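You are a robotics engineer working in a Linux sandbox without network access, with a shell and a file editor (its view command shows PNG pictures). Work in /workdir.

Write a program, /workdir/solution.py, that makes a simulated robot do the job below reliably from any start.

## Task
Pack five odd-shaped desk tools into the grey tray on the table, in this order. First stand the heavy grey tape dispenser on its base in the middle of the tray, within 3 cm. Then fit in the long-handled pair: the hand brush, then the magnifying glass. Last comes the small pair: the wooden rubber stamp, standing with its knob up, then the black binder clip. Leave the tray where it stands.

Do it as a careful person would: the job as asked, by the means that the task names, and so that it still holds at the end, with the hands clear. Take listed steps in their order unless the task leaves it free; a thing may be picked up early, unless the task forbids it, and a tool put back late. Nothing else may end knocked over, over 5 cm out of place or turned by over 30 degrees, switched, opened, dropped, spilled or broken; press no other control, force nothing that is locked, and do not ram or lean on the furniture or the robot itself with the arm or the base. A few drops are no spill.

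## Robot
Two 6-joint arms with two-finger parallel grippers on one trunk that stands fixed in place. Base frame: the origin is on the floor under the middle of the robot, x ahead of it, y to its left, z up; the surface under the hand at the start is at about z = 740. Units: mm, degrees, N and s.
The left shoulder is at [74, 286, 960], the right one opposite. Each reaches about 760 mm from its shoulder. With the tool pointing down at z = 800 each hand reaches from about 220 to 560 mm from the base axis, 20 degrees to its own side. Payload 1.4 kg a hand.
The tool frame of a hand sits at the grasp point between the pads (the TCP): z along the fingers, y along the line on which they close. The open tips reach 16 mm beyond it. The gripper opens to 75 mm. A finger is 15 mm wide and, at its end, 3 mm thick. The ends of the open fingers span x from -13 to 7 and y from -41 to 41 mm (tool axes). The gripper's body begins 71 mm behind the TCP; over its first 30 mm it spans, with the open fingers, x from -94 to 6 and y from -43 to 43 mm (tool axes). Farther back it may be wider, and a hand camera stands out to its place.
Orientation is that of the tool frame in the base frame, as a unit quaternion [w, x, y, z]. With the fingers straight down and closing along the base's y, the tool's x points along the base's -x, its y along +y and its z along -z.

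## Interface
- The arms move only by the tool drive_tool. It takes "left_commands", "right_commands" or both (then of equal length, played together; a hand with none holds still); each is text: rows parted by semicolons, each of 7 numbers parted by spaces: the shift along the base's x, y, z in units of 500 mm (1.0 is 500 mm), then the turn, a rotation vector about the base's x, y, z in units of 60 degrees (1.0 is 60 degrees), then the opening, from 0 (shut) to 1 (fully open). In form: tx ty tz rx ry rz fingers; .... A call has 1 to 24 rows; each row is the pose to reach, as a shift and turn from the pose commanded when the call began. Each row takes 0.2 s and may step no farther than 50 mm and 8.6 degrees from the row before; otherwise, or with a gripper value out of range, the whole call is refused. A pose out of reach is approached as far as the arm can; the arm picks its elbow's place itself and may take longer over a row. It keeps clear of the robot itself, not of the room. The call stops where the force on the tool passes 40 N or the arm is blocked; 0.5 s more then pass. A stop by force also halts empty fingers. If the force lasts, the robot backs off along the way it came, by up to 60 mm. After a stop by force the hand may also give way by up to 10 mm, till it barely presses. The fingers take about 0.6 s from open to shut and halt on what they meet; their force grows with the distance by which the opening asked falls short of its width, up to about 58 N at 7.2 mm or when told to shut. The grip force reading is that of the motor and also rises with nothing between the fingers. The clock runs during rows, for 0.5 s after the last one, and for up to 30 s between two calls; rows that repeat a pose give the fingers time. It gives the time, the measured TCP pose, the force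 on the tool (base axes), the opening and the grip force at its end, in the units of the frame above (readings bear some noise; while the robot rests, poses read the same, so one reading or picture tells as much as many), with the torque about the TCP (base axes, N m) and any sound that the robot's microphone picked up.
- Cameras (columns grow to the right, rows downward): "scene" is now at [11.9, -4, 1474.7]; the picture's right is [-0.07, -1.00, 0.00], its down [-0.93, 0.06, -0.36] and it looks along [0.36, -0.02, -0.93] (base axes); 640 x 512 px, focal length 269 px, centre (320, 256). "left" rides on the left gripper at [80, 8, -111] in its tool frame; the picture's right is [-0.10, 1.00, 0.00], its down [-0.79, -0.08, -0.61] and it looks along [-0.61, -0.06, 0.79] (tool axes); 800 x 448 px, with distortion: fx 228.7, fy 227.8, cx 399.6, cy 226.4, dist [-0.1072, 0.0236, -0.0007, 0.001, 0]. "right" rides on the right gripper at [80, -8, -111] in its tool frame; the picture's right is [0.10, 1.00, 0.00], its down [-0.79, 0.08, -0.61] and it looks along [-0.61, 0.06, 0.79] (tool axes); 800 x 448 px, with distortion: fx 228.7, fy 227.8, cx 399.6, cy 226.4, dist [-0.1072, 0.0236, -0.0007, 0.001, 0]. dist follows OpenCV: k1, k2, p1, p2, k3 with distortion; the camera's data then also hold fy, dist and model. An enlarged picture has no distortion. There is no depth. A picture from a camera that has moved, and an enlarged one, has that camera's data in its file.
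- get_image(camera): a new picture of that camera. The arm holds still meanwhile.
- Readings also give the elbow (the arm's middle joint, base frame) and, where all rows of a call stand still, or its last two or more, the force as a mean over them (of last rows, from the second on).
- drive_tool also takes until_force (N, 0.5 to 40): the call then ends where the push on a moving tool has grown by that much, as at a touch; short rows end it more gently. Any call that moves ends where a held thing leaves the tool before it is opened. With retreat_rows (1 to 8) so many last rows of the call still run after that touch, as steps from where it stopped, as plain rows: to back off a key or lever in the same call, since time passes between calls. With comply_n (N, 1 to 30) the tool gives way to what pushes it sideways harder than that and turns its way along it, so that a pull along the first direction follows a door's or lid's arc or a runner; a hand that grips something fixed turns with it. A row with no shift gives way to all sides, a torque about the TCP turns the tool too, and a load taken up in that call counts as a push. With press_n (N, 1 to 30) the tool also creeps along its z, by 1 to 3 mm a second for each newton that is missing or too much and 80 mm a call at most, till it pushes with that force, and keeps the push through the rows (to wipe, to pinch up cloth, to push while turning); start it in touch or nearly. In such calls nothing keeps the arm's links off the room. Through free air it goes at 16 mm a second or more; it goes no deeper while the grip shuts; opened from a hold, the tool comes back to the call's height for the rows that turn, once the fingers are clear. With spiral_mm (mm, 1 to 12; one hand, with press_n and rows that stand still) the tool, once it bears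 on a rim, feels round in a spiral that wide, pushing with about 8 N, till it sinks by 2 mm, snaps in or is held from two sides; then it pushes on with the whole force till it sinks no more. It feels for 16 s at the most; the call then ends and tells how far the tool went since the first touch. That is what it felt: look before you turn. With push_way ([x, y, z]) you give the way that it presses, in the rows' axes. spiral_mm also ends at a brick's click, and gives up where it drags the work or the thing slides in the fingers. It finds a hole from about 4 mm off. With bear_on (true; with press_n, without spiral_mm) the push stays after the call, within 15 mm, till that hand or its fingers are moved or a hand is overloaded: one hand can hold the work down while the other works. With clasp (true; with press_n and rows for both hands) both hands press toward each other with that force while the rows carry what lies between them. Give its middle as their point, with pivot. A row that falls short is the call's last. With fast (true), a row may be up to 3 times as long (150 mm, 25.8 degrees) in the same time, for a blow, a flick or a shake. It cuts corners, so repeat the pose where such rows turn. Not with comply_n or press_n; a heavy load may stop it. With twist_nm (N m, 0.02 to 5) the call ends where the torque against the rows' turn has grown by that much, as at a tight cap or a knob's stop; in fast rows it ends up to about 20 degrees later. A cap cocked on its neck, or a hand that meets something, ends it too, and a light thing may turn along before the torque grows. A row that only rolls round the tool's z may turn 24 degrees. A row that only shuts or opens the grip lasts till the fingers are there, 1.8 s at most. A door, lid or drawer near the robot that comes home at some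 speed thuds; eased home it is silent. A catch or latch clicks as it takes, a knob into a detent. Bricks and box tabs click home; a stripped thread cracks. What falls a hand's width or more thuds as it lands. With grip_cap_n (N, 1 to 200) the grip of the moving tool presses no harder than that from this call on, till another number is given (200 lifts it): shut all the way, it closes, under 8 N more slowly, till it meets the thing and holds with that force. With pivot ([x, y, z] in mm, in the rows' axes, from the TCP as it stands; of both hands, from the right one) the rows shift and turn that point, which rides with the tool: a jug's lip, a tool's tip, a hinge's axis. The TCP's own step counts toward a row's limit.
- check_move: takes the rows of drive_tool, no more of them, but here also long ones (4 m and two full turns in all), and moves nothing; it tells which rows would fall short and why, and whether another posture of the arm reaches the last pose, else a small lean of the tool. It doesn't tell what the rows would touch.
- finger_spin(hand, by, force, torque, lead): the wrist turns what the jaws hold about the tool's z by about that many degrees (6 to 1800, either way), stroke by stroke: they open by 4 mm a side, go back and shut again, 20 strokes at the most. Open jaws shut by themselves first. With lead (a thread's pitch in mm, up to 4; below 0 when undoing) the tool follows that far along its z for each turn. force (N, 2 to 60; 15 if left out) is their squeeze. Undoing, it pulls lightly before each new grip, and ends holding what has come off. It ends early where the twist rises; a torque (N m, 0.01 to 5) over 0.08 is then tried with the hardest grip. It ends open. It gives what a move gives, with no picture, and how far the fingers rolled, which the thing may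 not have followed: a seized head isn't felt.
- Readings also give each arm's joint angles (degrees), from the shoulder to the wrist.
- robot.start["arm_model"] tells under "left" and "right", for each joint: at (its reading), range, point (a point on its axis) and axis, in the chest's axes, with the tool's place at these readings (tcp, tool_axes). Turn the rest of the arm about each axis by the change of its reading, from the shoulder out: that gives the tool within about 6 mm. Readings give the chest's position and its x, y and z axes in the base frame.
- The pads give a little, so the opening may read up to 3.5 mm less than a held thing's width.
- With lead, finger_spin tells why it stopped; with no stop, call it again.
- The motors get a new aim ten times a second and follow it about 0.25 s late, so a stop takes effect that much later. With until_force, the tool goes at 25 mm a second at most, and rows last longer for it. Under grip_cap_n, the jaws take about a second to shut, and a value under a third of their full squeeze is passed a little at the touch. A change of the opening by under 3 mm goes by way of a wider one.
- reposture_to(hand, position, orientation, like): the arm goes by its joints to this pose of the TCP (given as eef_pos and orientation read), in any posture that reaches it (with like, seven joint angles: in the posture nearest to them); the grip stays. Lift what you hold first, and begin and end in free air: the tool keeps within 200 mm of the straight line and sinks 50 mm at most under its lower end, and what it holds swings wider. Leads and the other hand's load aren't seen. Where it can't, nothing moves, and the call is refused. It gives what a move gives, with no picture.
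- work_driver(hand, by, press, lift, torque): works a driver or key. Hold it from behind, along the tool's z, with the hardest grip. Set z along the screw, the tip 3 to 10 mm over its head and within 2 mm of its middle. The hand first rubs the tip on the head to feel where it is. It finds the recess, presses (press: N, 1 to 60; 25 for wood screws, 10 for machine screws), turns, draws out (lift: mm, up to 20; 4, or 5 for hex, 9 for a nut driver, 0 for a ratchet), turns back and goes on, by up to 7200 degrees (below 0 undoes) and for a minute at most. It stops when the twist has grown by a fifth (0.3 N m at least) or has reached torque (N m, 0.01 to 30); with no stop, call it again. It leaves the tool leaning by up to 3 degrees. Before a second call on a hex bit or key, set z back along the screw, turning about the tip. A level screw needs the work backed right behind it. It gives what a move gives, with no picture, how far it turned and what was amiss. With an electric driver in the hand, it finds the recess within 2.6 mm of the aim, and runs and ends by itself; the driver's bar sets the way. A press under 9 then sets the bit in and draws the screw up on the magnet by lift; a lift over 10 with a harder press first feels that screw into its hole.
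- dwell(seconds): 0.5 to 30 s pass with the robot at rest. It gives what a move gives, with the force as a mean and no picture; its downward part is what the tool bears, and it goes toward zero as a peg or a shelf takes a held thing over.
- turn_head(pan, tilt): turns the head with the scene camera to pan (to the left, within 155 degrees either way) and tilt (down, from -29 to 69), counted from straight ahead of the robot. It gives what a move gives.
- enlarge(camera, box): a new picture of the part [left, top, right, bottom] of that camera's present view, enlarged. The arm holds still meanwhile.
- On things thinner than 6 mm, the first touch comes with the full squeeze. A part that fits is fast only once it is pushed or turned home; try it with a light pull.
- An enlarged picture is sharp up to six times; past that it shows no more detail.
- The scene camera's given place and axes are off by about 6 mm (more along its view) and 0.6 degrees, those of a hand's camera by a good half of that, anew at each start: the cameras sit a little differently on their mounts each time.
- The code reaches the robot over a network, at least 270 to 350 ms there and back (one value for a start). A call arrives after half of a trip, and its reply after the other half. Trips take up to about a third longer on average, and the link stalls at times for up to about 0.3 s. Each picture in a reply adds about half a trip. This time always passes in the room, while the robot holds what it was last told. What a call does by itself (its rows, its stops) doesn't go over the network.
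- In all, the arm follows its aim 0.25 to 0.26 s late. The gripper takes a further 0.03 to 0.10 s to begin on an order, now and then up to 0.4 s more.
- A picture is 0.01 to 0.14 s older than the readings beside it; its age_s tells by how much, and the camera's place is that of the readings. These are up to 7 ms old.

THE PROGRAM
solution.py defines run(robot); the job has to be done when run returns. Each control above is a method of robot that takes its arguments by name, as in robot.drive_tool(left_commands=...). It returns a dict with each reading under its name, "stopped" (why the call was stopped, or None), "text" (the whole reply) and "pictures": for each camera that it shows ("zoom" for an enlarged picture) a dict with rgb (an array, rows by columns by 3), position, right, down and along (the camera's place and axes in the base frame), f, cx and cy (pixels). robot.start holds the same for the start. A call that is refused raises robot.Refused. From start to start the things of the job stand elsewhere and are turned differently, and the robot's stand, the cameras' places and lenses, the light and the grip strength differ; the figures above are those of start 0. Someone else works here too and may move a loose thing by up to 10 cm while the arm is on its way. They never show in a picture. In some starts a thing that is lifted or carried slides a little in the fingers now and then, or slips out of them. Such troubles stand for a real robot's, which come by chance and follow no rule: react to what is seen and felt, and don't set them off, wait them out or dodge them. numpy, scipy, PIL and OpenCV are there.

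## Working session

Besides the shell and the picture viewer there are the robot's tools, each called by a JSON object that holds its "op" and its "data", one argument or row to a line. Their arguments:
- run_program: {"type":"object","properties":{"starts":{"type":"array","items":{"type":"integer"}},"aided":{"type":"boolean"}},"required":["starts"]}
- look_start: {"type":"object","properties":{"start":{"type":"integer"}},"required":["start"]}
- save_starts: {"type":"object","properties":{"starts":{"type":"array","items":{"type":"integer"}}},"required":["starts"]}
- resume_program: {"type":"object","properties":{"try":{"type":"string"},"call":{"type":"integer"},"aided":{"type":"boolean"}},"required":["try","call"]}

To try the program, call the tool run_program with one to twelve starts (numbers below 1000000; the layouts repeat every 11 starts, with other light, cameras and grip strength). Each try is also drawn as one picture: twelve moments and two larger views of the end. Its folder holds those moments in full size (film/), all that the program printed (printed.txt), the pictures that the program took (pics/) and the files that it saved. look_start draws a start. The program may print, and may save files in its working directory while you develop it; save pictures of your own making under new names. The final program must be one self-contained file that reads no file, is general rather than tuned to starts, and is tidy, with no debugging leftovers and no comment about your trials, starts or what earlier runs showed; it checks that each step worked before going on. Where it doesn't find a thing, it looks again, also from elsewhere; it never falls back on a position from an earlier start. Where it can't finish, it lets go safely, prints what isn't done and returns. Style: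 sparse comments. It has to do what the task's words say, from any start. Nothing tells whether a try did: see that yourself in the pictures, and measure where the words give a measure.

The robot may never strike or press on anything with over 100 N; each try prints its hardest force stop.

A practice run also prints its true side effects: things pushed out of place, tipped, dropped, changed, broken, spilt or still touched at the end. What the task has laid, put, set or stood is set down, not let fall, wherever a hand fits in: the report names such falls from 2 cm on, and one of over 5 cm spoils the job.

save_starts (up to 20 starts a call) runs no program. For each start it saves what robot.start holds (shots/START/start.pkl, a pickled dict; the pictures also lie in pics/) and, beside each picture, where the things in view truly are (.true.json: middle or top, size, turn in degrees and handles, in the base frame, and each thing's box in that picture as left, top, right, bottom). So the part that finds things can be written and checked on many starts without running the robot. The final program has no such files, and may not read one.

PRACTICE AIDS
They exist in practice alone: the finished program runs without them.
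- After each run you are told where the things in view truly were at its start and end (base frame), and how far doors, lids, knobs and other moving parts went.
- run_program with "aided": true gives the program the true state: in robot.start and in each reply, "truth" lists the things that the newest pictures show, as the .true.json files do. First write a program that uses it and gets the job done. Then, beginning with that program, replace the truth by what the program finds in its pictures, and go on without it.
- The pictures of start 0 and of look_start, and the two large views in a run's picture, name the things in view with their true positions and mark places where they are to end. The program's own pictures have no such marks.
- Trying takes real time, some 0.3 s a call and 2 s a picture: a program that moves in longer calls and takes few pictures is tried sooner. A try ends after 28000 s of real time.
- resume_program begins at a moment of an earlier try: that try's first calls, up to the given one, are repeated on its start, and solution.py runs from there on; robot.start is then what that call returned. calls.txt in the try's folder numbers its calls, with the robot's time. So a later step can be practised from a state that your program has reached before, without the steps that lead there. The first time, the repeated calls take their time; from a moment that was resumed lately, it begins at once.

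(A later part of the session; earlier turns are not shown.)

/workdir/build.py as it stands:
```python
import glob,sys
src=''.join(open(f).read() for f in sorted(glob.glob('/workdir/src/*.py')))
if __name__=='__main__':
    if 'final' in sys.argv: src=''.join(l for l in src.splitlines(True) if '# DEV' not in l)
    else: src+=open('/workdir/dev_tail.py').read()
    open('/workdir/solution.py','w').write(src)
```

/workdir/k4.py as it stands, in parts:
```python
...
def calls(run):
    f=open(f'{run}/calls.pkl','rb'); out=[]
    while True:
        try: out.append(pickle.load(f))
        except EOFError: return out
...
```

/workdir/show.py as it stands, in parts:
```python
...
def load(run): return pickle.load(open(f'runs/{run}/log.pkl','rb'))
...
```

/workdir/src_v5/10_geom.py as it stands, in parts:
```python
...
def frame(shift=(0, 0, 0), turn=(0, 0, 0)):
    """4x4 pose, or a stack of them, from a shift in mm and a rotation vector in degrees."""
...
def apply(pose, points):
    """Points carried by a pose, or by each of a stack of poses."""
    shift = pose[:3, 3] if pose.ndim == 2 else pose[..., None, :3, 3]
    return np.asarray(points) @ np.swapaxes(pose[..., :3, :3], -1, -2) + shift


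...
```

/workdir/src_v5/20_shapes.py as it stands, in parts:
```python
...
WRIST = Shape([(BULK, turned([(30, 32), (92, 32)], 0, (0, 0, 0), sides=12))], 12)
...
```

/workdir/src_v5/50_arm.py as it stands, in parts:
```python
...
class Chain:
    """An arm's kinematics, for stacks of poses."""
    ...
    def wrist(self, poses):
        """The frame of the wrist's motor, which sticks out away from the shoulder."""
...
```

View /workdir/runs/026_start5000/film.png

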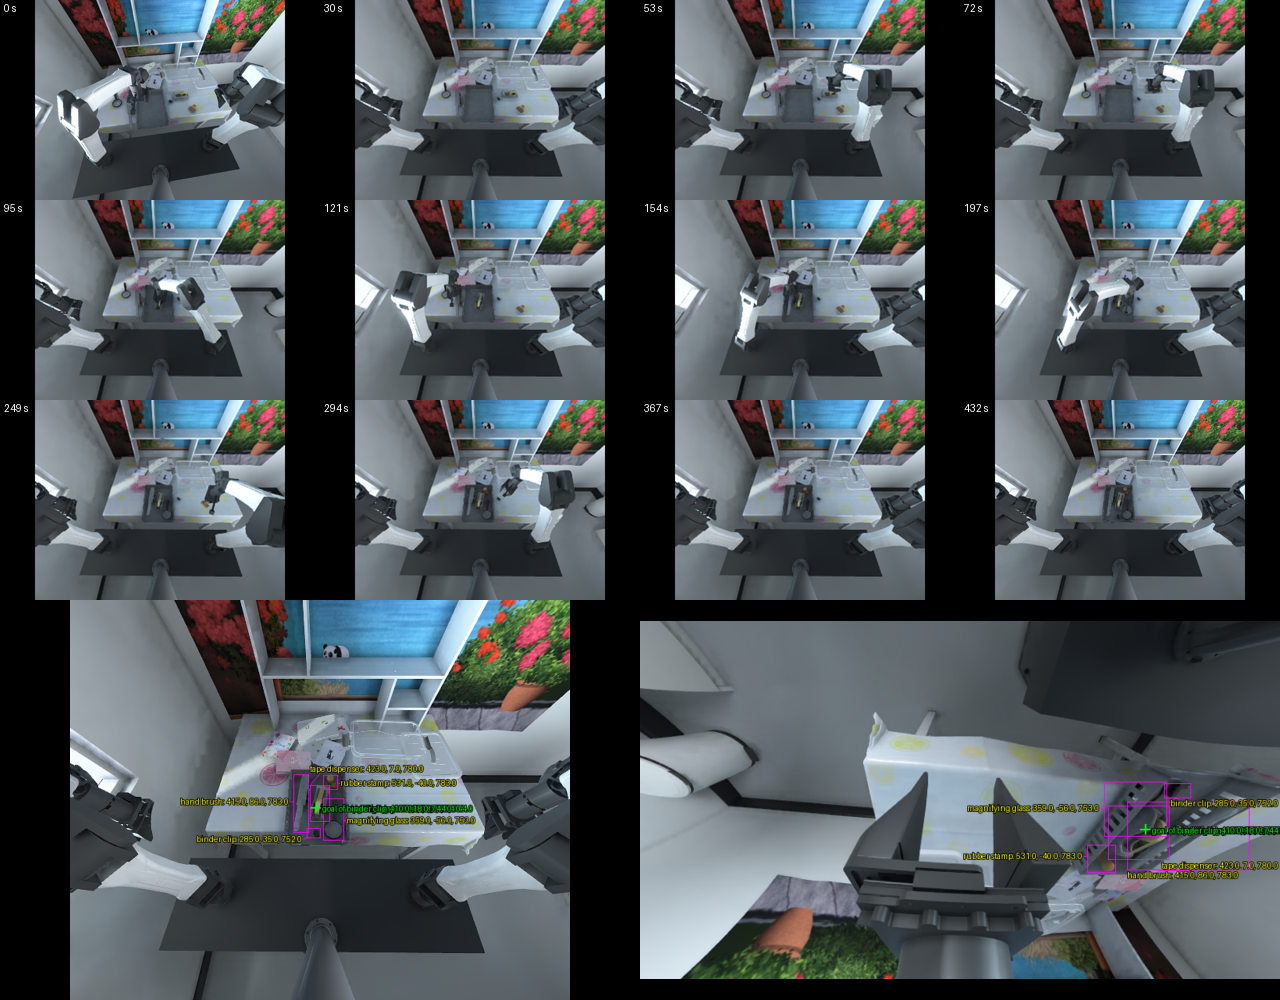

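View /workdir/runs/026_start5006/film.png

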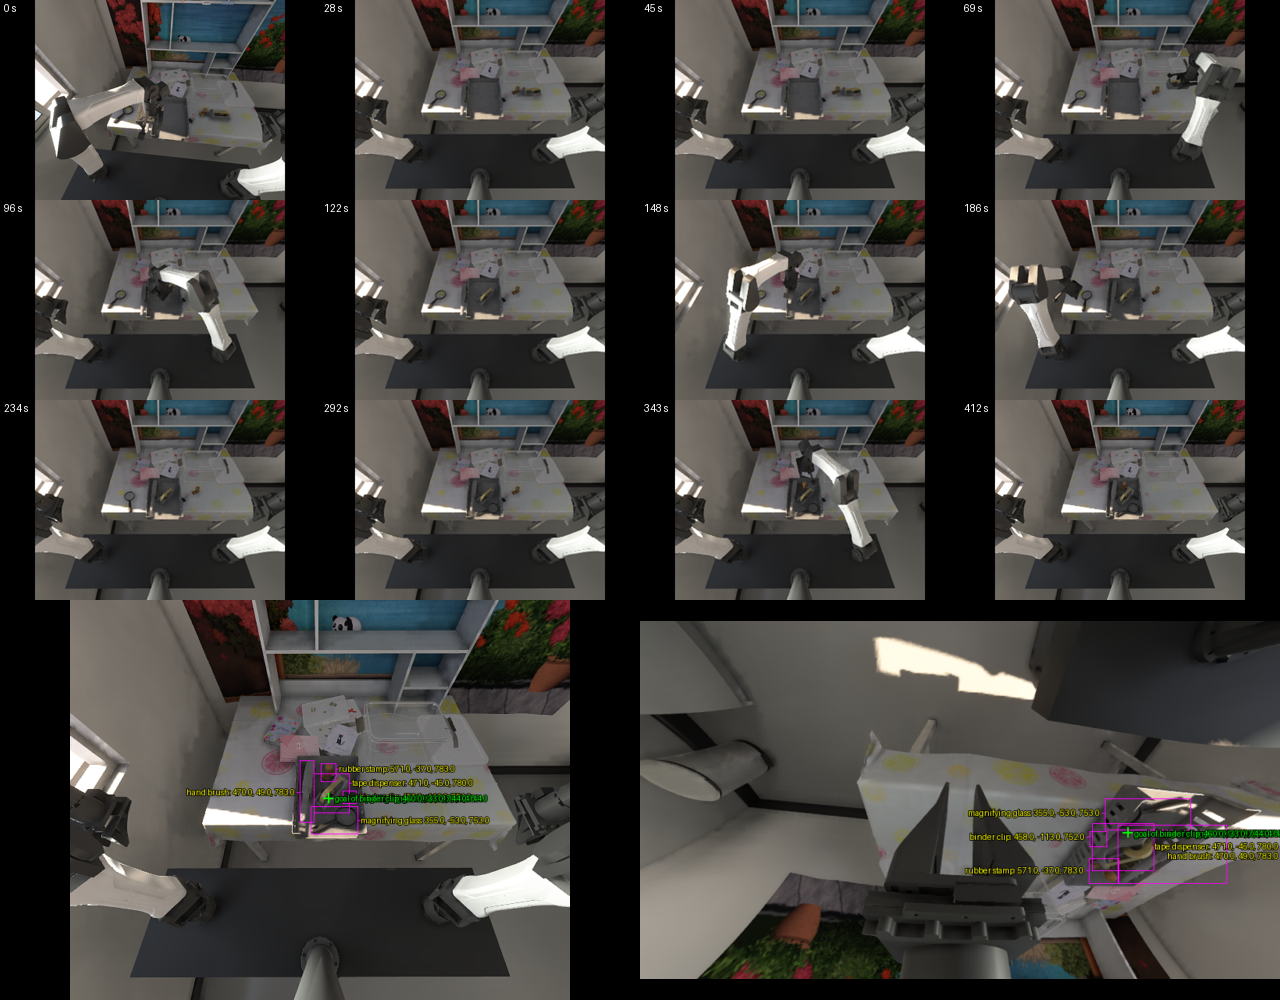

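```bash
cd /workdir; ls runs/026_start5000 runs/026_start5000/pics | head -120; tail -75 runs/026_start5000/calls.txt | cut -c1-200
```

```text
runs/026_start5000:
calls.txt
film
film.png
pics
printed.txt
solution.py

runs/026_start5000/pics:
000_left.json
000_left.png
000_right.json
000_right.png
000_scene.json
000_scene.png
005_scene.json
005_scene.png
006_zoom.json
006_zoom.png
007_zoom.json
007_zoom.png
008_zoom.json
008_zoom.png
010_zoom.json
010_zoom.png
012_zoom.json
012_zoom.png
014_zoom.json
014_zoom.png
015_zoom.json
015_zoom.png
017_zoom.json
017_zoom.png
018_zoom.json
018_zoom.png
019_zoom.json
019_zoom.png
020_zoom.json
020_zoom.png
025_zoom.json
025_zoom.png
028_zoom.json
028_zoom.png
036_zoom.json
036_zoom.png
041_zoom.json
041_zoom.png
045_zoom.json
045_zoom.png
051_zoom.json
051_zoom.png
064_zoom.json
064_zoom.png
069_zoom.json
069_zoom.png
070_zoom.json
070_zoom.png
075_zoom.json
075_zoom.png
077_zoom.json
077_zoom.png
084_zoom.json
084_zoom.png
089_zoom.json
089_zoom.png
092_zoom.json
092_zoom.png
097_zoom.json
097_zoom.png
110_zoom.json
110_zoom.png
114_zoom.json
114_zoom.png
115_zoom.json
115_zoom.png
119_zoom.json
119_zoom.png
122_zoom.json
122_zoom.png
127_zoom.json
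127_zoom.png
132_zoom.json
132_zoom.png
134_zoom.json
134_zoom.png
140_zoom.json
140_zoom.png
152_zoom.json
152_zoom.png
156_zoom.json
156_zoom.png
157_zoom.json
157_zoom.png
161_zoom.json
161_zoom.png
164_zoom.json
164_zoom.png
170_zoom.json
170_zoom.png
174_zoom.json
174_zoom.png
176_zoom.json
176_zoom.png
181_zoom.json
181_zoom.png
196_zoom.json
196_zoom.png
199_zoom.json
199_zoom.png
200_zoom.json
200_zoom.png
205_zoom.json
205_zoom.png
207_zoom.json
207_zoom.png
215_zoom.json
215_zoom.png
216_zoom.json
216_zoom.png
220_zoom.json
178 304.6 s drive_tool
179 307.7 s drive_tool
180 311.1 s drive_tool
181 311.7 s enlarge
182 312.3 s enlarge
183 316.6 s check_move
184 317.1 s check_move
185 320.6 s drive_tool
186 321.0 s enlarge
187 323.8 s drive_tool
188 325.0 s drive_tool
189 325.4 s enlarge
190 328.6 s drive_tool
191 330.1 s drive_tool
192 331.3 s drive_tool
193 332.8 s drive_tool
194 335.8 s drive_tool
195 339.2 s drive_tool
196 339.5 s enlarge
197 340.1 s enlarge
198 344.9 s check_move
199 345.3 s check_move
200 348.6 s drive_tool
201 349.1 s enlarge
202 351.6 s drive_tool
203 352.1 s enlarge
204 354.2 s drive_tool
205 355.9 s drive_tool
206 357.6 s drive_tool
207 358.7 s drive_tool
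208 360.5 s drive_tool
209 363.3 s drive_tool
210 366.8 s drive_tool
211 367.2 s enlarge
212 367.8 s enlarge
213 372.1 s check_move
214 372.5 s check_move
215 376.1 s check_move
216 376.5 s check_move
217 380.1 s drive_tool
218 380.5 s enlarge
219 383.1 s drive_tool
220 383.5 s enlarge
221 385.9 s drive_tool
222 387.2 s drive_tool
223 388.7 s drive_tool
224 390.4 s drive_tool
225 390.9 s enlarge
226 393.6 s drive_tool
227 395.2 s drive_tool
228 395.6 s enlarge
229 400.1 s drive_tool
230 400.5 s enlarge
231 402.2 s check_move
232 403.8 s drive_tool
233 405.2 s drive_tool
234 406.6 s drive_tool
235 407.0 s enlarge
236 409.4 s drive_tool
237 410.5 s drive_tool
238 411.6 s drive_tool
239 412.7 s drive_tool
240 413.8 s drive_tool
241 414.9 s drive_tool
242 416.1 s drive_tool
243 417.4 s drive_tool
244 419.0 s drive_tool
245 420.8 s drive_tool
246 422.4 s drive_tool
247 423.9 s drive_tool
248 424.3 s enlarge
249 426.7 s drive_tool
250 430.7 s drive_tool
251 431.1 s enlarge
252 431.7 s enlarge
```

```bash
cd /workdir && cp solution.py final_v5.py && python build.py && cat dev_tail.py | head -120 && cat lg.sh && grep -n "# DEV" src/*.py | cut -c1-220
```

```text
import pickle, time
np.set_printoptions(precision=1, suppress=True, linewidth=200)
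SPY = None
NAMES = ('letter tray', 'tape dispenser', 'hand brush', 'magnifying glass', 'rubber stamp', 'binder clip')

class Spy:
    def __init__(s, robot):
        global SPY
        SPY = s; s.r = robot; s.start = robot.start; s.Refused = robot.Refused; s.truth = {}; s.n = 0; s.t = 0; s.k = 0; s.t0 = time.time(); s.lines = []
        s.see(robot.start)
        pickle.dump((0, 'start', {}, {k: v for k, v in robot.start.items() if k not in ('pictures', 'text', 'truth')}), open('calls.pkl', 'ab'))
    def see(s, r):
        s.t = r.get('t', s.t)
        for t in r.get('truth', []):
            if 'centre' in t and t['name'] in NAMES: s.truth[t['name']] = t
    def __getattr__(s, name):
        def call(**kw):
            r = getattr(s.r, name)(**kw); s.n += 1; s.see(r)
            pickle.dump((s.n, name, kw, {k: v for k, v in r.items() if k not in ('pictures', 'text', 'truth')}), open('calls.pkl', 'ab'))
            if r.get('stopped'): log('STOPPED', r['stopped'])
            for line in r['text'].splitlines():
                if 'sound' in line or 'heard' in line: log('SOUND', line)
            return r
        return call
    def finish(s):
        log('end; real', time.time() - s.t0, 'cpu', time.process_time())

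def log(*a):
    line = f'[{SPY.n if SPY else 0} {SPY.t if SPY else 0:.0f}s] ' + ' '.join(f'{x:.2f}' if isinstance(x, (float, np.floating)) else str(x).replace('np.float64', '') for x in a)
    if SPY: open('log.txt', 'a').write(line + '\n')
    else: print(line)

def describe(p):
    return f'(c{p.cost:.1f} p{p.pose[:3, 3]} yaw{wrap(heading(p.pose[:3, 1]) - 90):.0f} lean{slant(-p.pose[:3, 2]):.0f} roll{90 - slant(p.pose[:3, 1]):.0f} open{p.opening:.0f} tilt{p.tilt})'

def check(world, tool):
    if not tool.body: return 'NONE'
    p = inv(world.tray.pose) @ tool.body.pose
    out = f'{p[:3, 3]} yaw {heading(p[:3, 0]):.0f} tilt {slant(p[:3, 2]):.0f}'
    if SPY and tool.name in SPY.truth and 'letter tray' in SPY.truth:
        t, y = SPY.truth[tool.name], SPY.truth['letter tray']
        q = apply(inv(frame((*y['centre'][:2], TABLE), (0, 0, y['yaw'] + 90))), t['centre'])
        out += f" | true {q} yaw {t['yaw'] - y['yaw'] - 90:.0f} tilt {t.get('tilt')}"
    return out

def sketch(view, bodies, tag='o'):
    if not SPY: return
    im = (np.clip(view.rgb / np.percentile(view.rgb, 99), 0, 1) ** .7 * 255).astype(np.uint8)
    for o in outlines([view], bodies):
        for (u, v), k in zip(o.pixel, o.support()):
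            cv2.circle(im, (int(u * 16), int(v * 16)), 10, (int(255 * (1 - min(1, k * 1.6))), int(255 * min(1, k * 1.6)), 0), -1, cv2.LINE_AA, 4)
    cv2.putText(im, str(SPY.n), (5, 25), 0, .9, (255, 0, 255), 2)
    cv2.imwrite(f'{tag}{SPY.n:03d}.jpg', im[..., ::-1], [cv2.IMWRITE_JPEG_QUALITY, 88])
    pickle.dump(dict(pose=view.pose, f=view.f, centre=view.centre, n=SPY.n, poses=[(len(b.shape.corners), b.pose) for b in bodies], truth=dict(SPY.truth)), open(f'{tag}{SPY.n:03d}.pkl', 'wb'))
#!/bin/bash
# summary of runs
for d in runs/$1_*; do echo "== $d $(tail -1 $d/log.txt | cut -c1-60)"; grep " trouble \| STOPPED \| SOUND \| barred \| plan .*table" $d/log.txt | cut -c1-130; done
src/50_arm.py:161:                log("barred", self.side, pose[:3, 3], text)  # DEV
src/50_arm.py:179:            log("settled", self.read[:3, 3] - before[:3, 3], turn_of(self.read @ inv(before)))  # DEV
src/50_arm.py:190:        log("mount", self.side, state, share)  # DEV
src/50_arm.py:243:        log("move", self.side[0], goals[-1][:3, 3], "left", goals[-1][:3, 3] - self.pose[:3, 3], turn_of(goals[-1] @ inv(self.pose)), "sag", self.sag)  # DEV
src/60_world.py:61:        log("tray", share)  # DEV
src/60_world.py:71:        log("crate", share, crate.pose[:3, 3], heading(crate.pose[:3, 0]))  # DEV
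src/60_world.py:78:        log("tray", share)  # DEV
src/60_world.py:85:        log("tray again", best, tray.distance(self.tray))  # DEV
src/60_world.py:119:        log("unmoved", tool.name, share, colour, hidden, body.distance(tool.body), check(self, tool))  # DEV
src/60_world.py:148:        log("find", tool.name, best[0], check(self, tool))  # DEV
src/60_world.py:166:            log("held", share, length, state, better)  # DEV
src/60_world.py:197:        log("observe", arm.side, state, share, *(f"{t.name[:2]}:{m[0]:.2f}/{m[1]:.0f}" for t, m in zip(tools, marks) if m[1]))  # DEV
src/60_world.py:198:        sketch(view, bodies + parts)  # DEV
src/60_world.py:202:            log("target", merit, elsewhere)  # DEV
src/60_world.py:211:        log("error", arm.error, arm.rest)  # DEV
src/70_plan.py:171:                log("option", arm.side, describe(grasps[grips[grip]]), describe(ends[k]))  # DEV
src/70_plan.py:210:    log("route", [round(o[0], 1) for o in options])  # DEV
src/80_job.py:73:        log("at grasp", (inv(above(0)) @ arm.pose)[:3, 3], turn_of(inv(above(0)) @ arm.pose))  # DEV
src/80_job.py:77:        log("grip", arm.width, width)  # DEV
src/80_job.py:86:        sketch(view, [Body(arm.imprint, arm.held.pose)], "i")  # DEV
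src/80_job.py:115:        log("down", height, (inv(above(0)) @ arm.pose)[:3, 3])  # DEV
src/80_job.py:123:        before = arm.pose  # DEV
src/80_job.py:125:        log("sprang", arm.pose[:3, 3] - before[:3, 3], check(self.world, tool))  # DEV
src/80_job.py:130:        log("left", check(self.world, tool))  # DEV
src/80_job.py:150:                log("end", chosen, describe(ends[chosen]), (inv(self.world.tray.pose) @ places[chosen])[:3, 3], heading(places[chosen][:3, 0]))  # DEV
src/80_job.py:159:                log("trouble", trouble)  # DEV
src/80_job.py:185:        log("plan", tool.name, arm.side, describe(grasp), "table" * stage)  # DEV
src/80_job.py:244:                log("trouble", trouble)  # DEV
src/80_job.py:256:    robot = Spy(robot)  # DEV
src/80_job.py:258:    robot.finish()  # DEV
```

{"op": "run_program", "data": {
  "starts": [5000],
  "aided": true
}}

```text
start 5000: the program ran to its end; ended at 423 s after 257 calls; force stops 0; side effects: none; picture: runs/027_start5000/film.png
truly, at the start (base frame, mm): tape dispenser middle [507.0, -272.0, 776.0], turned -90.0 degrees; letter tray top [410.0, 17.0, 744.0], turned -90.0 degrees; hand brush middle [389.0, 197.0, 779.0], turned 9.0 degrees; magnifying glass middle [561.0, 343.0, 749.0], turned -163.0 degrees; rubber stamp middle [356.0, -340.0, 779.0], turned 36.0 degrees; binder clip middle [452.0, -154.0, 748.0], turned 49.0 degrees; letter tray middle [410.0, 17.0, 772.0], turned -90.0 degrees; pink notebook cover middle [654.0, 137.0, 785.0], turned to -0.0 degrees (shut 0.0, open 185.0); pink notebook middle [654.0, 139.0, 771.0], turned 4.0 degrees; left box latch middle [684.0, -113.0, 876.0], turned to 120.0 degrees (shut 0.0, open 120.0); right box latch middle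 [684.0, -483.0, 876.0], turned to 120.0 degrees (shut 0.0, open 120.0); lilac notebook cover middle [700.0, -51.0, 778.0], turned to -0.0 degrees (shut 0.0, open 185.0); lilac notebook middle [702.0, -50.0, 764.0], turned -111.0 degrees
truly, at the end (base frame, mm): tape dispenser middle [422.0, 6.0, 780.0], turned 168.0 degrees; letter tray top [410.0, 17.0, 744.0], turned -90.0 degrees; hand brush middle [413.0, 84.0, 783.0], turned -6.0 degrees; magnifying glass middle [357.0, -59.0, 753.0], turned 170.0 degrees; rubber stamp middle [533.0, -42.0, 783.0], turned 75.0 degrees; binder clip middle [297.0, 41.0, 752.0], turned 74.0 degrees
truly, parts that move: pink notebook cover turns from 0 (shut) to 185 (open) degrees: -0 at the start, -0 to -0 on the way, -0 at the end; left box latch turns from 0 (shut) to 120 (open) degrees: 120 at the start, 120 to 120 on the way, 120 at the end; right box latch turns from 0 (shut) to 120 (open) degrees: 120 at the start, 120 to 120 on the way, 120 at the end; lilac notebook cover turns from 0 (shut) to 185 (open) degrees: -0 at the start, -0 to -0 on the way, -0 at the end; four-sticker case lid turns from 0 (shut) to 175 (open) degrees: -0 at the start, -0 to -0 on the way, -0 at the end; white notebook cover turns from 0 (shut) to 185 (open) degrees: -0 at the start, -0 to -0 on the way, -0 at the end; flowered notebook cover turns from 0 (shut) to 185 (open) degrees: -0 at the start, -0 to -0 on the way, -0 at the end; three-sticker case catch turns from 0 (shut) to 80 (open) degrees: -0 at the start, -0 to -0 on the way, -0 at the end
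the fingers don't get down round the binder clip
the fingers don't get down round the binder clip
the fingers don't get down round the binder clip
All five tools are packed.
```

```bash
cd /workdir && awk '/plan binder clip/{f=1} f' runs/027_start5000/log.txt | grep -v "unmoved\|route\| tray " | cut -c1-210 | head -110
```

```text
[175 280s] plan binder clip right (c2.1 p[ 461.9 -171.3  758. ] yaw-42 lean0 roll-0 open50 tilt15) 
[176 288s] move r [ 444.5 -190.5  854.6] left [ 0.5 -4.7 -1.3] [-0.1  0.3 -0.1] sag [-0.1 -0.2  0.   0.3 -0.1 -0. ]
[177 288s] settled [1.5 0.8 0.7] [-0. -0.  0.]
[177 288s] observe right [-2.  -0.8  0.3  0.  -0.2  0.1] 0.43 ta:0.45/558 ha:0.36/199 ma:0.37/157 ru:0.36/302 bi:0.33/236
[177 288s] target 0.63 0.52
[177 288s] error [-0.6 -0.1 -0.1  4.2  0.8  0.9 11.1 -2.9 -3.8] [ 1.7 -0.8 -0.6  0.  -0.1  0.1]
[178 292s] move r [ 456.3 -177.3  790.8] left [ 2.2 -0.1 -0.9] [-0.1 -0.1  0.1] sag [-0.2  0.  -0.1  0.1 -0.1 -0.3]
[179 292s] settled [1.3 0.8 0.6] [-0.2  0.1  0.1]
[179 292s] observe right [ 0.2  0.1 -0.6  0.1  0.1 -0.1] 0.45 ta:0.37/533 ha:0.33/98 ma:0.39/125 ru:0.38/330 bi:0.39/231
[179 292s] target 0.68 0.48
[179 292s] error [-0.6 -0.1 -0.1  4.3  0.8  0.9 11.2 -3.  -4.1] [ 1.4 -0.9  0.  -0.1 -0.2  0.1]
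[180 295s] move r [ 460.1 -173.2  769.5] left [2.3 2.4 0.7] [-0.3 -0.2  0.3] sag [ 0.   0.1 -0.3  0.   0.1 -0.3]
[181 296s] move r [ 460.1 -173.2  769.5] left [0.6 0.2 0.3] [-0.3  0.  -0.2] sag [ 0.1  0.2 -0.6  0.3  0.4 -0. ]
[182 297s] move r [ 462.1 -170.8  757.9] left [-5.2 -0.1 -5.8] [-0.2  1.5 -0.2] sag [ 0.2  1.2 -0.8  1.   0.2  0.3]
[183 298s] move r [ 462.1 -170.8  757.9] left [-4.7 -1.  -6.1] [-0.   0.7  0.4] sag [ 0.2  1.6  0.1  0.4  0.1 -0.1]
[183 298s] trouble the fingers don't get down round the binder clip
[185 303s] move r [ 455.3 -188.7  852.9] left [5.7 0.5 2.4] [ 0.1 -1.  -0.3] sag [ 0.1  0.2 -0.6  0.2  0.   0.1]
[186 306s] move r [ 200.1 -520.1  960. ] left [-1.6  3.8  0.1] [ 0.2 -0.1  0.1] sag [ 0.2 -0.6  0.2  0.3 -0.2  0.1]
[188 306s] option left (c19.1 p[ 458.9 -167.5  761.3] yaw-56 lean31 roll7 open44 tilt15) (c24.0 p[285.7  20.3 766.4] yaw-90 lean31 roll7 open62 tilt0)
[188 306s] option right (c3.6 p[ 461.9 -171.3  757.9] yaw-42 lean0 roll-0 open50 tilt15) (c7.4 p[292.7  22.8 762. ] yaw-61 lean0 roll0 open50 tilt0)
[190 306s] plan binder clip right (c3.6 p[ 461.9 -171.3  757.9] yaw-42 lean0 roll-0 open50 tilt15) 
[191 316s] move r [ 444.4 -190.4  854.5] left [ 2.8 -0.9 -1.6] [-0.1  0.2 -0.1] sag [ 0.   0.2 -0.7  0.6 -0.1  0. ]
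[192 316s] settled [1.1 0.6 0.5] [-0.1  0.   0. ]
[192 316s] observe right [ 0.1 -0.5  0.7 -0.1 -0.2  0. ] 0.43 ta:0.44/574 ha:0.35/199 ma:0.44/160 ru:0.36/308 bi:0.33/236
[192 316s] target 0.62 0.52
[192 316s] error [-0.5 -0.1 -0.1  4.3  0.9  0.9 11.3 -3.  -4.2] [ 1.2 -0.4 -0.6  0.  -0.   0.1]
[193 318s] move r [ 456.1 -177.4  790.8] left [6.8 1.1 4.2] [ 0.1 -1.3  0. ] sag [-0.1 -0.1 -1.   0.1 -0.2 -0. ]
[194 320s] move r [ 456.1 -177.4  790.8] left [-4.4 -0.6 -1.9] [-0.3  1.  -0. ] sag [-0.  -0.  -0.8  0.8 -0.1  0. ]
[195 321s] move r [ 456.1 -177.4  790.8] left [ 0.5 -0.2 -0.8] [ 0.  -0.3 -0.1] sag [-0.1 -0.1 -0.5  0.2 -0.   0.1]
[196 321s] settled [1.3 0.2 0.3] [-0.  -0.  -0.1]
[196 321s] observe right [ 0.2  0.3 -0.4  0.1  0.1 -0.1] 0.45 ta:0.39/506 ha:0.32/89 ma:0.39/118 ru:0.41/332 bi:0.40/231
[196 321s] target 0.69 0.42
[196 321s] error [-0.5 -0.2 -0.2  4.3  0.9  0.9 11.3 -3.1 -4.4] [ 0.8 -0.6 -0.2 -0.  -0.1  0.1]
[197 324s] move r [ 460.  -173.1  769.5] left [-0.3 -0.1 -1.3] [-0.2  0.3  0.2] sag [-0.   0.1 -0.4  0.2  0.  -0.2]
[198 326s] move r [ 462.1 -170.8  757.9] left [-5.1 -0.1 -5.6] [-0.2  1.3 -0.3] sag [ 0.   0.9 -0.3  0.6 -0.1  0.2]
[199 327s] move r [ 462.1 -170.8  757.9] left [-5.6 -1.  -5.3] [-0.5  1.2  0.4] sag [ 0.2  1.5  0.   1.   0.  -0.1]
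[199 327s] trouble the fingers don't get down round the binder clip
[201 331s] move r [ 453.4 -188.5  852.9] left [ 0.8 -0.1  1.3] [-0.1 -0.   0.2] sag [ 0.2  0.2 -0.8  0.6 -0.  -0.1]
[202 335s] move r [ 200.1 -520.1  960. ] left [-1.6 -1.2 -4.6] [ 0.2 -0.1 -0.4] sag [-0.4  0.3  0.  -0.4 -0.2 -0.3]
[204 335s] option left (c19.3 p[ 459.  -167.5  761.3] yaw-56 lean31 roll7 open44 tilt15) (c24.2 p[285.7  20.3 766.4] yaw-90 lean31 roll7 open62 tilt0)
[204 335s] option right (c5.1 p[ 462.  -171.3  757.9] yaw-42 lean0 roll-0 open50 tilt15) (c8.9 p[292.7  22.8 762. ] yaw-61 lean0 roll0 open50 tilt0)
[206 335s] plan binder clip right (c5.1 p[ 462.  -171.3  757.9] yaw-42 lean0 roll-0 open50 tilt15) 
[207 344s] move r [ 444.6 -190.4  854.5] left [-0.1  0.6  2.9] [-0.1  0.2 -0.1] sag [-0.3  0.2 -0.6  0.6 -0.1 -0.1]
[208 344s] settled [1.2 0.8 0.7] [-0.1  0.  -0. ]
[208 344s] observe right [0.3 0.1 0.7 0.  0.3 0.2] 0.43 ta:0.42/541 ha:0.26/183 ma:0.39/145 ru:0.33/309 bi:0.33/237
[208 344s] target 0.63 0.53
[208 344s] error [-0.6 -0.2 -0.2  4.3  0.9  0.9 11.3 -3.1 -4.6] [ 0.5 -0.6 -0.8 -0.  -0.3 -0.1]
[209 347s] move r [ 456.2 -177.3  790.7] left [-0.   3.  -0.9] [-0.3  0.2  0.1] sag [ 0.1  0.4 -0.5  0.5  0.1  0.1]
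[210 347s] settled [1.8 0.8 0.6] [-0.1  0.   0. ]
[210 347s] observe right [-0.4 -0.3  0.6  0.1  0.4  0.1] 0.45 ta:0.37/481 ha:0.32/91 ma:0.37/86 ru:0.41/335 bi:0.41/232
[210 347s] target 0.70 0.51
[210 347s] error [-0.6 -0.2 -0.2  4.3  0.9  0.9 11.2 -3.  -4.9] [ 0.7 -0.3 -1.3 -0.2 -0.7 -0.2]
[211 350s] move r [ 456.1 -176.7  790.7] left [3.1 0.5 2.2] [-0.1 -0.7  0. ] sag [ 0.1 -0.1 -0.  -0.2  0.3  0.1]
[212 351s] move r [ 456.1 -176.7  790.7] left [-1.4  0.1  0.1] [-0.   0.5 -0.1] sag [ 0.1 -0.1 -0.2  0.4  0.2  0.2]
[213 352s] move r [ 459.9 -172.4  769.4] left [ 1.1 -0.2 -1.3] [ 0.3 -0.  -0.2] sag [-0.   0.2 -0.3  0.1 -0.1  0.2]
[214 354s] move r [ 461.9 -170.1  757.8] left [-5.4 -0.3 -5.4] [-0.6  1.5  0.5] sag [ 0.2  1.2 -0.6  1.   0.1 -0. ]
[215 355s] move r [ 461.9 -170.1  757.8] left [-5.7  0.6 -4.9] [-0.2  1.3 -0.1] sag [ 0.4  1.9 -0.4  1.5  0.   0.2]
[215 355s] trouble the fingers don't get down round the binder clip
[217 360s] move r [ 453.  -189.6  852.9] left [ 2.8 -1.7  3. ] [ 0.3 -0.7 -0.2] sag [-0.1  0.2 -0.4  0.1 -0.1 -0.2]
[218 363s] move r [ 200.1 -520.1  960. ] left [-1.6  3.2  0.9] [-0.1 -0.   0. ] sag [ 0.1 -0.7  0.2  0.2 -0.1 -0. ]
[220 363s] option left (c19.1 p[ 459.  -167.5  761.3] yaw-57 lean31 roll7 open44 tilt15) (c24.0 p[285.7  20.3 766.4] yaw-90 lean31 roll7 open62 tilt0)
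[220 363s] option right (c8.4 p[ 440.2 -153.6  759.3] yaw-43 lean8 roll8 open32 tilt0) (c9.9 p[283.8  33.9 763.5] yaw-16 lean8 roll8 open32 tilt0)
[222 363s] plan binder clip right (c8.4 p[ 440.2 -153.6  759.3] yaw-43 lean8 roll8 open32 tilt0) 
[223 373s] move r [ 440.2 -153.6  859.3] left [ 2.4 -0.7 -2. ] [-0.3  0.6 -0.3] sag [-0.1  0.4 -1.   0.9  0.   0.1]
[224 373s] settled [1.5 0.4 0.4] [-0.1  0.   0. ]
[224 373s] observe right [-0.7  1.7 -3.3 -0.  -1.1 -0.3] 0.47 ta:0.54/795 ha:0.33/247 ma:0.35/223 ru:0.34/301 bi:0.34/233
[224 373s] target 0.63 0.59
[224 373s] error [-0.6 -0.2 -0.2  4.3  0.9  0.9 11.3 -3.1 -4.7] [ 1.4 -1.9  1.9 -0.1  0.3  0.1]
[225 376s] move r [ 440.3 -155.1  793.3] left [ 0.4  0.  -1.7] [-0.1 -0.4  0.1] sag [-0.  -0.   0.2 -0.3  0.2  0.1]
[226 376s] settled [ 1.1 -0.  -0.1] [-0.1  0.1 -0. ]
[226 376s] observe right [ 0.9 -0.8 -0.6  0.4  0.1  0.2] 0.49 ta:0.53/774 ha:0.24/98 ma:0.49/189 ru:0.37/310 bi:0.36/184
[226 376s] target 0.64 0.54
[226 376s] error [-0.5 -0.2 -0.2  4.3  0.9  0.9 11.5 -3.2 -4.6] [ 0.5 -1.   2.3 -0.5  0.3 -0.1]
[227 379s] move r [ 440.7 -156.2  771.3] left [2.3 0.6 0.2] [-0.1  0.1  0.1] sag [ 0.   0.2 -0.4  0.1  0.1 -0. ]
[228 381s] move r [ 440.7 -156.2  759.3] left [ 0.1  0.1 -0.8] [ 0.1 -0.1  0.1] sag [ 0.   0.3 -0.3 -0.2  0.  -0.1]
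[228 381s] at grasp [-0.  -0.1 -0.8] [ 0.1 -0.   0.1]
[230 384s] grip 13.10 13.67
[231 384s] settled [1.2 0.3 0.1] [-0.2 -0.  -0.1]
[232 387s] move r [ 440.7 -156.2  859.3] left [1.9 1.6 4.4] [ 0.1 -0.1  0.1] sag [ 0.  -0.1 -0.4  0.3 -0.   0.1]
[234 388s] settled [1.5 0.4 0.2] [-0.1 -0.  -0. ]
[234 388s] held 0.52 151.56 [ 0.6  0.3 -1.5 -0.3  1.6 -0.1] 0.55
[235 393s] move r [283.8  33.8 864.2] left [ 2.2  0.4 -1.2] [-0.3  0.2  0.1] sag [-0.2  0.3 -0.8  0.5 -0.1 -0.3]
[236 393s] settled [ 0.7 -0.1  0.2] [-0.1  0.  -0. ]
[236 393s] held 0.31 151.56 [ 1.   0.  -0.4 -0.  -0.  -0. ] 0.31
[236 393s] observe right [-0.   1.2  2.9  0.2  1.3 -0.3] 0.38 ta:0.32/288 ha:0.49/223 ma:0.38/615
[236 393s] error [-0.5 -0.3 -0.1  4.3  1.   0.9 11.9 -3.5 -4.7] [ 0.5 -1.8 -0.5 -0.7 -1.   0.2]
[236 393s] end 10 (c-0.6 p[283.8  33.8 764.2] yaw-16 lean8 roll8 open31 tilt0) [-114.   21.    4.] 74.46
[238 396s] move r [283.8  33.8 848.2] left [0.7 1.6 2.1] [ 0.6 -0.3 -0.1] sag [-0.1 -0.2 -0.4 -0.1 -0.2 -0.1]
[239 398s] move r [283.8  33.8 820.2] left [-0.8 -0.5 -1.4] [-0.5 -0.1  0.4] sag [ 0.1  0.1 -0.5  0.1  0.2 -0.3]
[240 399s] move r [283.8  33.8 796.2] left [-0.1 -1.  -0.3] [-0.1  0.1 -0.4] sag [ 0.  -0.  -0.3  0.2  0.2  0.1]
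[241 399s] settled [0.5 0.3 0.2] [-0.1  0.   0.1]
[241 399s] held 0.41 151.56 [ 1.3  0.2 -1.  -0.3 -0.  -0.1] 0.46
[241 399s] observe right [-1.2  1.7 -0.  -0.1 -0.1  0.1] 0.47 ta:0.39/55 ha:0.32/140 ma:0.41/522
[241 399s] error [-0.4 -0.3  0.   4.3  1.1  1.  12.4 -3.7 -4.7] [ 1.7 -3.  -0.5 -0.5 -0.9  0.1]
[242 402s] move r [283.8  33.8 778.2] left [-0.1  0.1 -0.1] [-0.2  0.2 -0. ] sag [ 0.   0.1 -0.4  0.4  0.2  0.2]
[243 403s] move r [283.8  33.8 774.2] left [-0.1 -0.7  0.7] [0.1 0.  0.4] sag [-0.  -0.1 -0.3  0.4  0.1 -0.3]
[244 404s] move r [283.8  33.8 770.2] left [-0.9  0.3 -1.4] [-0.   0.  -0.1] sag [ 0.1  0.1 -0.2  0.2  0.1 -0.1]
[245 405s] move r [283.8  33.8 766.2] left [1.8 0.9 0.1] [ 0.2 -0.1 -0.1] sag [-0.1  0.2 -0.5  0.1  0.  -0.2]
[246 406s] move r [283.8  33.8 762.2] left [-1.6 -0.3 -1.1] [-0.2  0.2 -0. ] sag [ 0.1  0.4 -0.5  0.3  0.1  0. ]
[247 407s] move r [283.8  33.8 758.2] left [-0.1 -2.  -4.4] [-0.4  0.2 -0. ] sag [-0.   1.  -0.4 -0.   0.1 -0.1]
[248 408s] move r [283.8  33.8 754.2] left [-1.4 -0.9 -7.6] [-0.5  0.2  0.1] sag [ 0.1  2.1 -0.3 -0.7  0.3 -0.1]
[248 408s] down -2.40 [-1.1  0.9  2.6]
[250 412s] sprang [0.3 1.9 0.2] [-112.    22.1    4. ] yaw 75 tilt 0 | true [-113.   24.   12.] yaw 74 tilt 0
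[251 413s] move r [286.   36.8 788.3] left [2.  2.7 3.9] [ 0.6 -0.3 -0.1] sag [-0.1 -0.2 -0.2  0.2  0.1  0.1]
[252 414s] move r [286.   36.8 863.3] left [-1.2 -1.2 -2. ] [-0.3 -0.1  0.5] sag [ 0.  -0.2  0.2 -0.1  0.3 -0.3]
[253 414s] settled [0.7 1.3 1.3] [ 0.1 -0.2 -0. ]
[253 414s] observe right [ 0.8 -0.7  0.7  0.1 -0.1  0. ] 0.39 ta:0.44/437 ha:0.49/198 ma:0.38/573 bi:0.29/233
[253 414s] error [-0.4 -0.4  0.1  4.3  1.1  1.  12.7 -3.9 -4.8] [ 0.9 -2.1 -1.  -0.6 -0.8  0.1]
[253 414s] left [-112.    22.9    4. ] yaw 75 tilt 0 | true [-113.   24.   12.] yaw 74 tilt 0
[255 422s] move r [ 200.1 -520.1  960. ] left [-0.9  4.7 -0.7] [ 0.3 -0.3  0. ] sag [ 0.3 -0.7  0.8 -0.1 -0.1  0.3]
```

```bash
cd /workdir && grep -n "crate\| tray " runs/027_start5000/log.txt | head -4; grep -H "crate" runs/025_*/log.txt runs/024_*/log.txt runs/023_*/log.txt runs/022_*/log.txt runs/021_*/log.txt 2>/dev/null | cut -c1-120; ls runs/027_start5000 | head -80 | tr '\n' ' '
```

```text
3:[6 6s] tray 0.39
4:[6 6s] crate 0.45 [ 680.4 -308.6  740.3] 89.46
74:[54 100s] tray 0.37
133:[92 155s] tray 0.35
runs/025_start105/log.txt:[6 6s] crate 0.42 [ 684.2 -279.5  740.2] 90.35
runs/025_start106/log.txt:[6 8s] crate 0.47 [ 727.6 -360.6  740.1] 89.92
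runs/025_start107/log.txt:[6 6s] crate 0.29 [ 683.3 -299.9  739.8] 90.32
runs/025_start108/log.txt:[6 8s] crate 0.26 [ 682.7 -353.2  739.9] 90.95
runs/025_start109/log.txt:[6 6s] crate 0.29 [ 730.  -352.   739.9] 90.99
runs/025_start110/log.txt:[6 6s] crate 0.43 [ 669.5 -353.3  740.2] 89.08
runs/025_start111/log.txt:[6 8s] crate 0.42 [ 725.3 -362.7  739.8] 88.82
runs/025_start112/log.txt:[6 7s] crate 0.42 [ 637.6 -289.4  740.4] 90.28
runs/025_start113/log.txt:[6 8s] crate 0.44 [ 684.1 -295.7  740.1] 90.02
runs/025_start114/log.txt:[6 8s] crate 0.42 [ 678.3 -312.7  740.1] 89.82
runs/025_start115/log.txt:[6 6s] crate 0.42 [ 622.2 -288.8  740.2] 90.30
runs/025_start116/log.txt:[6 6s] crate 0.36 [ 671.1 -301.5  740. ] 90.22
runs/024_start103/log.txt:[6 8s] crate 0.40 [ 679.4 -291.4  740.3] 89.85
runs/024_start104/log.txt:[6 8s] crate 0.43 [ 637.1 -305.1  739.9] 90.70
runs/024_start94/log.txt:[6 6s] crate 0.48 [ 671.3 -294.3  739.8] 89.86
runs/024_start95/log.txt:[6 6s] crate 0.32 [ 734.3 -347.   740.1] 90.20
runs/024_start96/log.txt:[6 6s] crate 0.37 [ 677.1 -298.7  740.2] 89.89
runs/024_start97/log.txt:[6 8s] crate 0.44 [ 688.9 -348.5  740.4] 90.18
runs/024_start98/log.txt:[6 6s] crate 0.43 [ 730.5 -351.7  739.9] 90.01
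runs/023_start88/log.txt:[6 8s] crate 0.44 [ 673.2 -349.5  740. ] 89.60
runs/023_start89/log.txt:[6 6s] crate 0.39 [ 730.7 -338.   740.4] 89.97
runs/023_start90/log.txt:[6 7s] crate 0.47 [ 629.1 -298.3  740.5] 89.37
runs/023_start91/log.txt:[6 8s] crate 0.51 [ 677.5 -298.3  739.5] 90.32
runs/023_start92/log.txt:[6 6s] crate 0.45 [ 676.8 -295.6  740.5] 89.84
runs/023_start93/log.txt:[6 6s] crate 0.44 [ 633.1 -294.5  739.9] 90.56
runs/022_start67/log.txt:[6 8s] crate 0.46 [ 733.1 -345.9  740.4] 90.08
runs/022_start77/log.txt:[6 8s] crate 0.39 [ 684.3 -353.5  740.2] 89.51
runs/022_start78/log.txt:[6 6s] crate 0.42 [ 726.  -348.4  740.3] 89.69
runs/022_start79/log.txt:[6 8s] crate 0.47 [ 624.1 -295.9  740.4] 89.30
runs/022_start80/log.txt:[6 6s] crate 0.44 [ 675.4 -309.1  740.4] 88.78
runs/022_start81/log.txt:[6 8s] crate 0.42 [ 686.  -300.2  739.9] 89.65
runs/022_start82/log.txt:[6 8s] crate 0.36 [ 630.4 -297.7  739.8] 89.48
runs/022_start83/log.txt:[6 6s] crate 0.42 [ 677.5 -307.2  740. ] 90.19
runs/022_start84/log.txt:[6 6s] crate 0.41 [ 732.3 -341.2  740.1] 89.55
runs/022_start85/log.txt:[6 6s] crate 0.40 [ 691.9 -303.   739.9] 90.31
runs/022_start86/log.txt:[6 6s] crate 0.41 [ 681.6 -344.4  740.2] 90.23
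runs/022_start87/log.txt:[6 6s] crate 0.43 [ 728.9 -347.3  739.7] 90.65
runs/021_start67/log.txt:[6 8s] crate 0.43 [ 733.7 -345.6  740.2] 89.94
runs/021_start68/log.txt:[6 8s] crate 0.39 [ 632.  -289.3  739.9] 90.45
runs/021_start69/log.txt:[6 8s] crate 0.35 [ 683.9 -291.8  740.4] 89.38
runs/021_start70/log.txt:[6 6s] crate 0.48 [ 679.  -309.7  740. ] 90.23
runs/021_start71/log.txt:[6 6s] crate 0.42 [ 635.1 -295.1  740.3] 90.47
runs/021_start72/log.txt:[6 6s] crate 0.45 [ 677.8 -289.6  739.8] 89.91
runs/021_start73/log.txt:[6 6s] crate 0.37 [ 728.4 -344.1  739.7] 89.30
runs/021_start74/log.txt:[6 6s] crate 0.43 [ 674.6 -300.5  739.7] 89.65
runs/021_start75/log.txt:[6 8s] crate 0.43 [ 669.5 -356.7  740.2] 88.85
runs/021_start76/log.txt:[6 6s] crate 0.41 [ 729.5 -349.7  740.1] 89.51
runs/021_start77/log.txt:[6 8s] crate 0.39 [ 684.7 -353.5  740.3] 89.56
calls.pkl calls.txt film film.png i028.jpg i028.pkl i066.jpg i066.pkl i104.jpg i104.pkl i144.jpg i144.pkl i231.jpg i231.pkl log.txt o013.jpg o013.pkl o015.jpg o015.pkl o019.jpg o019.pkl o021.jpg o021.pkl o034.jpg o034.pkl o039.jpg o039.pkl o050.jpg o050.pkl o058.jpg o058.pkl o060.jpg o060.pkl o072.jpg o072.pkl o077.jpg o077.pkl o088.jpg o088.pkl o096.jpg o096.pkl o098.jpg o098.pkl o110.jpg o110.pkl o115.jpg o115.pkl o127.jpg o127.pkl o135.jpg o135.pkl o138.jpg o138.pkl o150.jpg o150.pkl o157.jpg o157.pkl o169.jpg o169.pkl o177.jpg o177.pkl o179.jpg o179.pkl o192.jpg o192.pkl o196.jpg o196.pkl o208.jpg o208.pkl o210.jpg o210.pkl o224.jpg o224.pkl o226.jpg o226.pkl o236.jpg o236.pkl o241.jpg o241.pkl o253.jpg # notes
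```

```bash
cd /workdir && export OMP_NUM_THREADS=1 OPENBLAS_NUM_THREADS=1 && cat core.py | head -40; grep -n "def wrist" -A8 src/50_arm.py; for v in src_v*; do echo $v; grep -h -A7 "def wrist" $v/50_arm.py | grep "out ="; done; python - <<'E'
import pickle, numpy as np
import final_v5 as S
np.set_printoptions(precision=1,suppress=True)
f=open('runs/027_start5000/calls.pkl','rb'); st=pickle.load(f)[3]
chest=S.frame(st['chest position']); chest[:3,:3]=np.transpose(st['chest axes'])
ch=S.Chain(st['arm_model']['right'],chest)
print(ch.points, ch.axes)
p=S.frame((461.9,-171.3,758),(0,0,-42))@S.DOWN
w=ch.wrist(p); print(w)
print(S.apply(w,S.WRIST.corners).min(0),S.apply(w,S.WRIST.corners).max(0))
E
```

```text
import build,time,pickle,sys,glob
exec(compile(build.src+open('/workdir/dev_tail.py').read(),'all','exec'))
from show import *
cv2.setNumThreads(1)
def truepose(t): return frame([*t['centre'][:2],t['foot_top_z'][0]],[0,0,t['yaw']+(90 if t['name']=='letter tray' else 0)])
def draw(view,bodies,others=(),s=1):
    im=cv2.resize(bright(view.rgb),None,fx=s,fy=s,interpolation=cv2.INTER_CUBIC)
    for o in outlines([view],bodies,others):
        for (u,v),k in zip((o.pixel+.5)*s-.5,o.support()): cv2.circle(im,(int(u*16),int(v*16)),14,(int(255*(1-min(1,k*1.6))),int(255*min(1,k*1.6)),0),-1,cv2.LINE_AA,4)
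    return im
65:    def wrist(self, poses):
66-        """The frame of the wrist's motor, which sticks out away from the shoulder."""
67-        centre, along = apply(poses, [(-44, 0, -166)])[..., 0, :], poses[..., :3, 2]
68-        out = unit(np.cross(along, np.cross(centre - self.points[0], UP)))
69-        frames = poses.copy()
70-        frames[..., :3, :] = np.stack([out, np.cross(along, out), along, centre], -1)
71-        return frames
72-
73-
src_v1
src_v2
        out = unit(np.cross(along, np.cross(centre - self.points[0], UP)))
src_v3
        out = unit(np.cross(along, np.cross(centre - self.points[0], UP)))
src_v4
        out = unit(np.cross(along, np.cross(centre - self.points[0], UP)))
src_v5
        out = unit(np.cross(along, np.cross(centre - self.points[0], UP)))
[[  60.1 -300.1  919. ]
 [  76.2 -312.   959.9]
 [  97.  -327.5 1222.6]
 [ 298.8 -477.3 1200.5]
 [ 330.3 -500.7 1126.4]
 [ 298.2 -477.3 1091.2]] [[ 0.   0.   1. ]
 [ 0.6  0.8  0. ]
 [ 0.6  0.8  0. ]
 [ 0.6  0.8  0. ]
 [-0.8  0.6  0. ]
 [-0.  -0.  -1. ]]
[[  -1.    -0.2    0.   494.6]
 [  -0.2    1.    -0.  -200.7]
 [  -0.    -0.    -1.   924. ]
 [   0.     0.     0.     1. ]]
[ 397.8 -252.4  892. ] [ 472.5 -176.2  956. ]
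```

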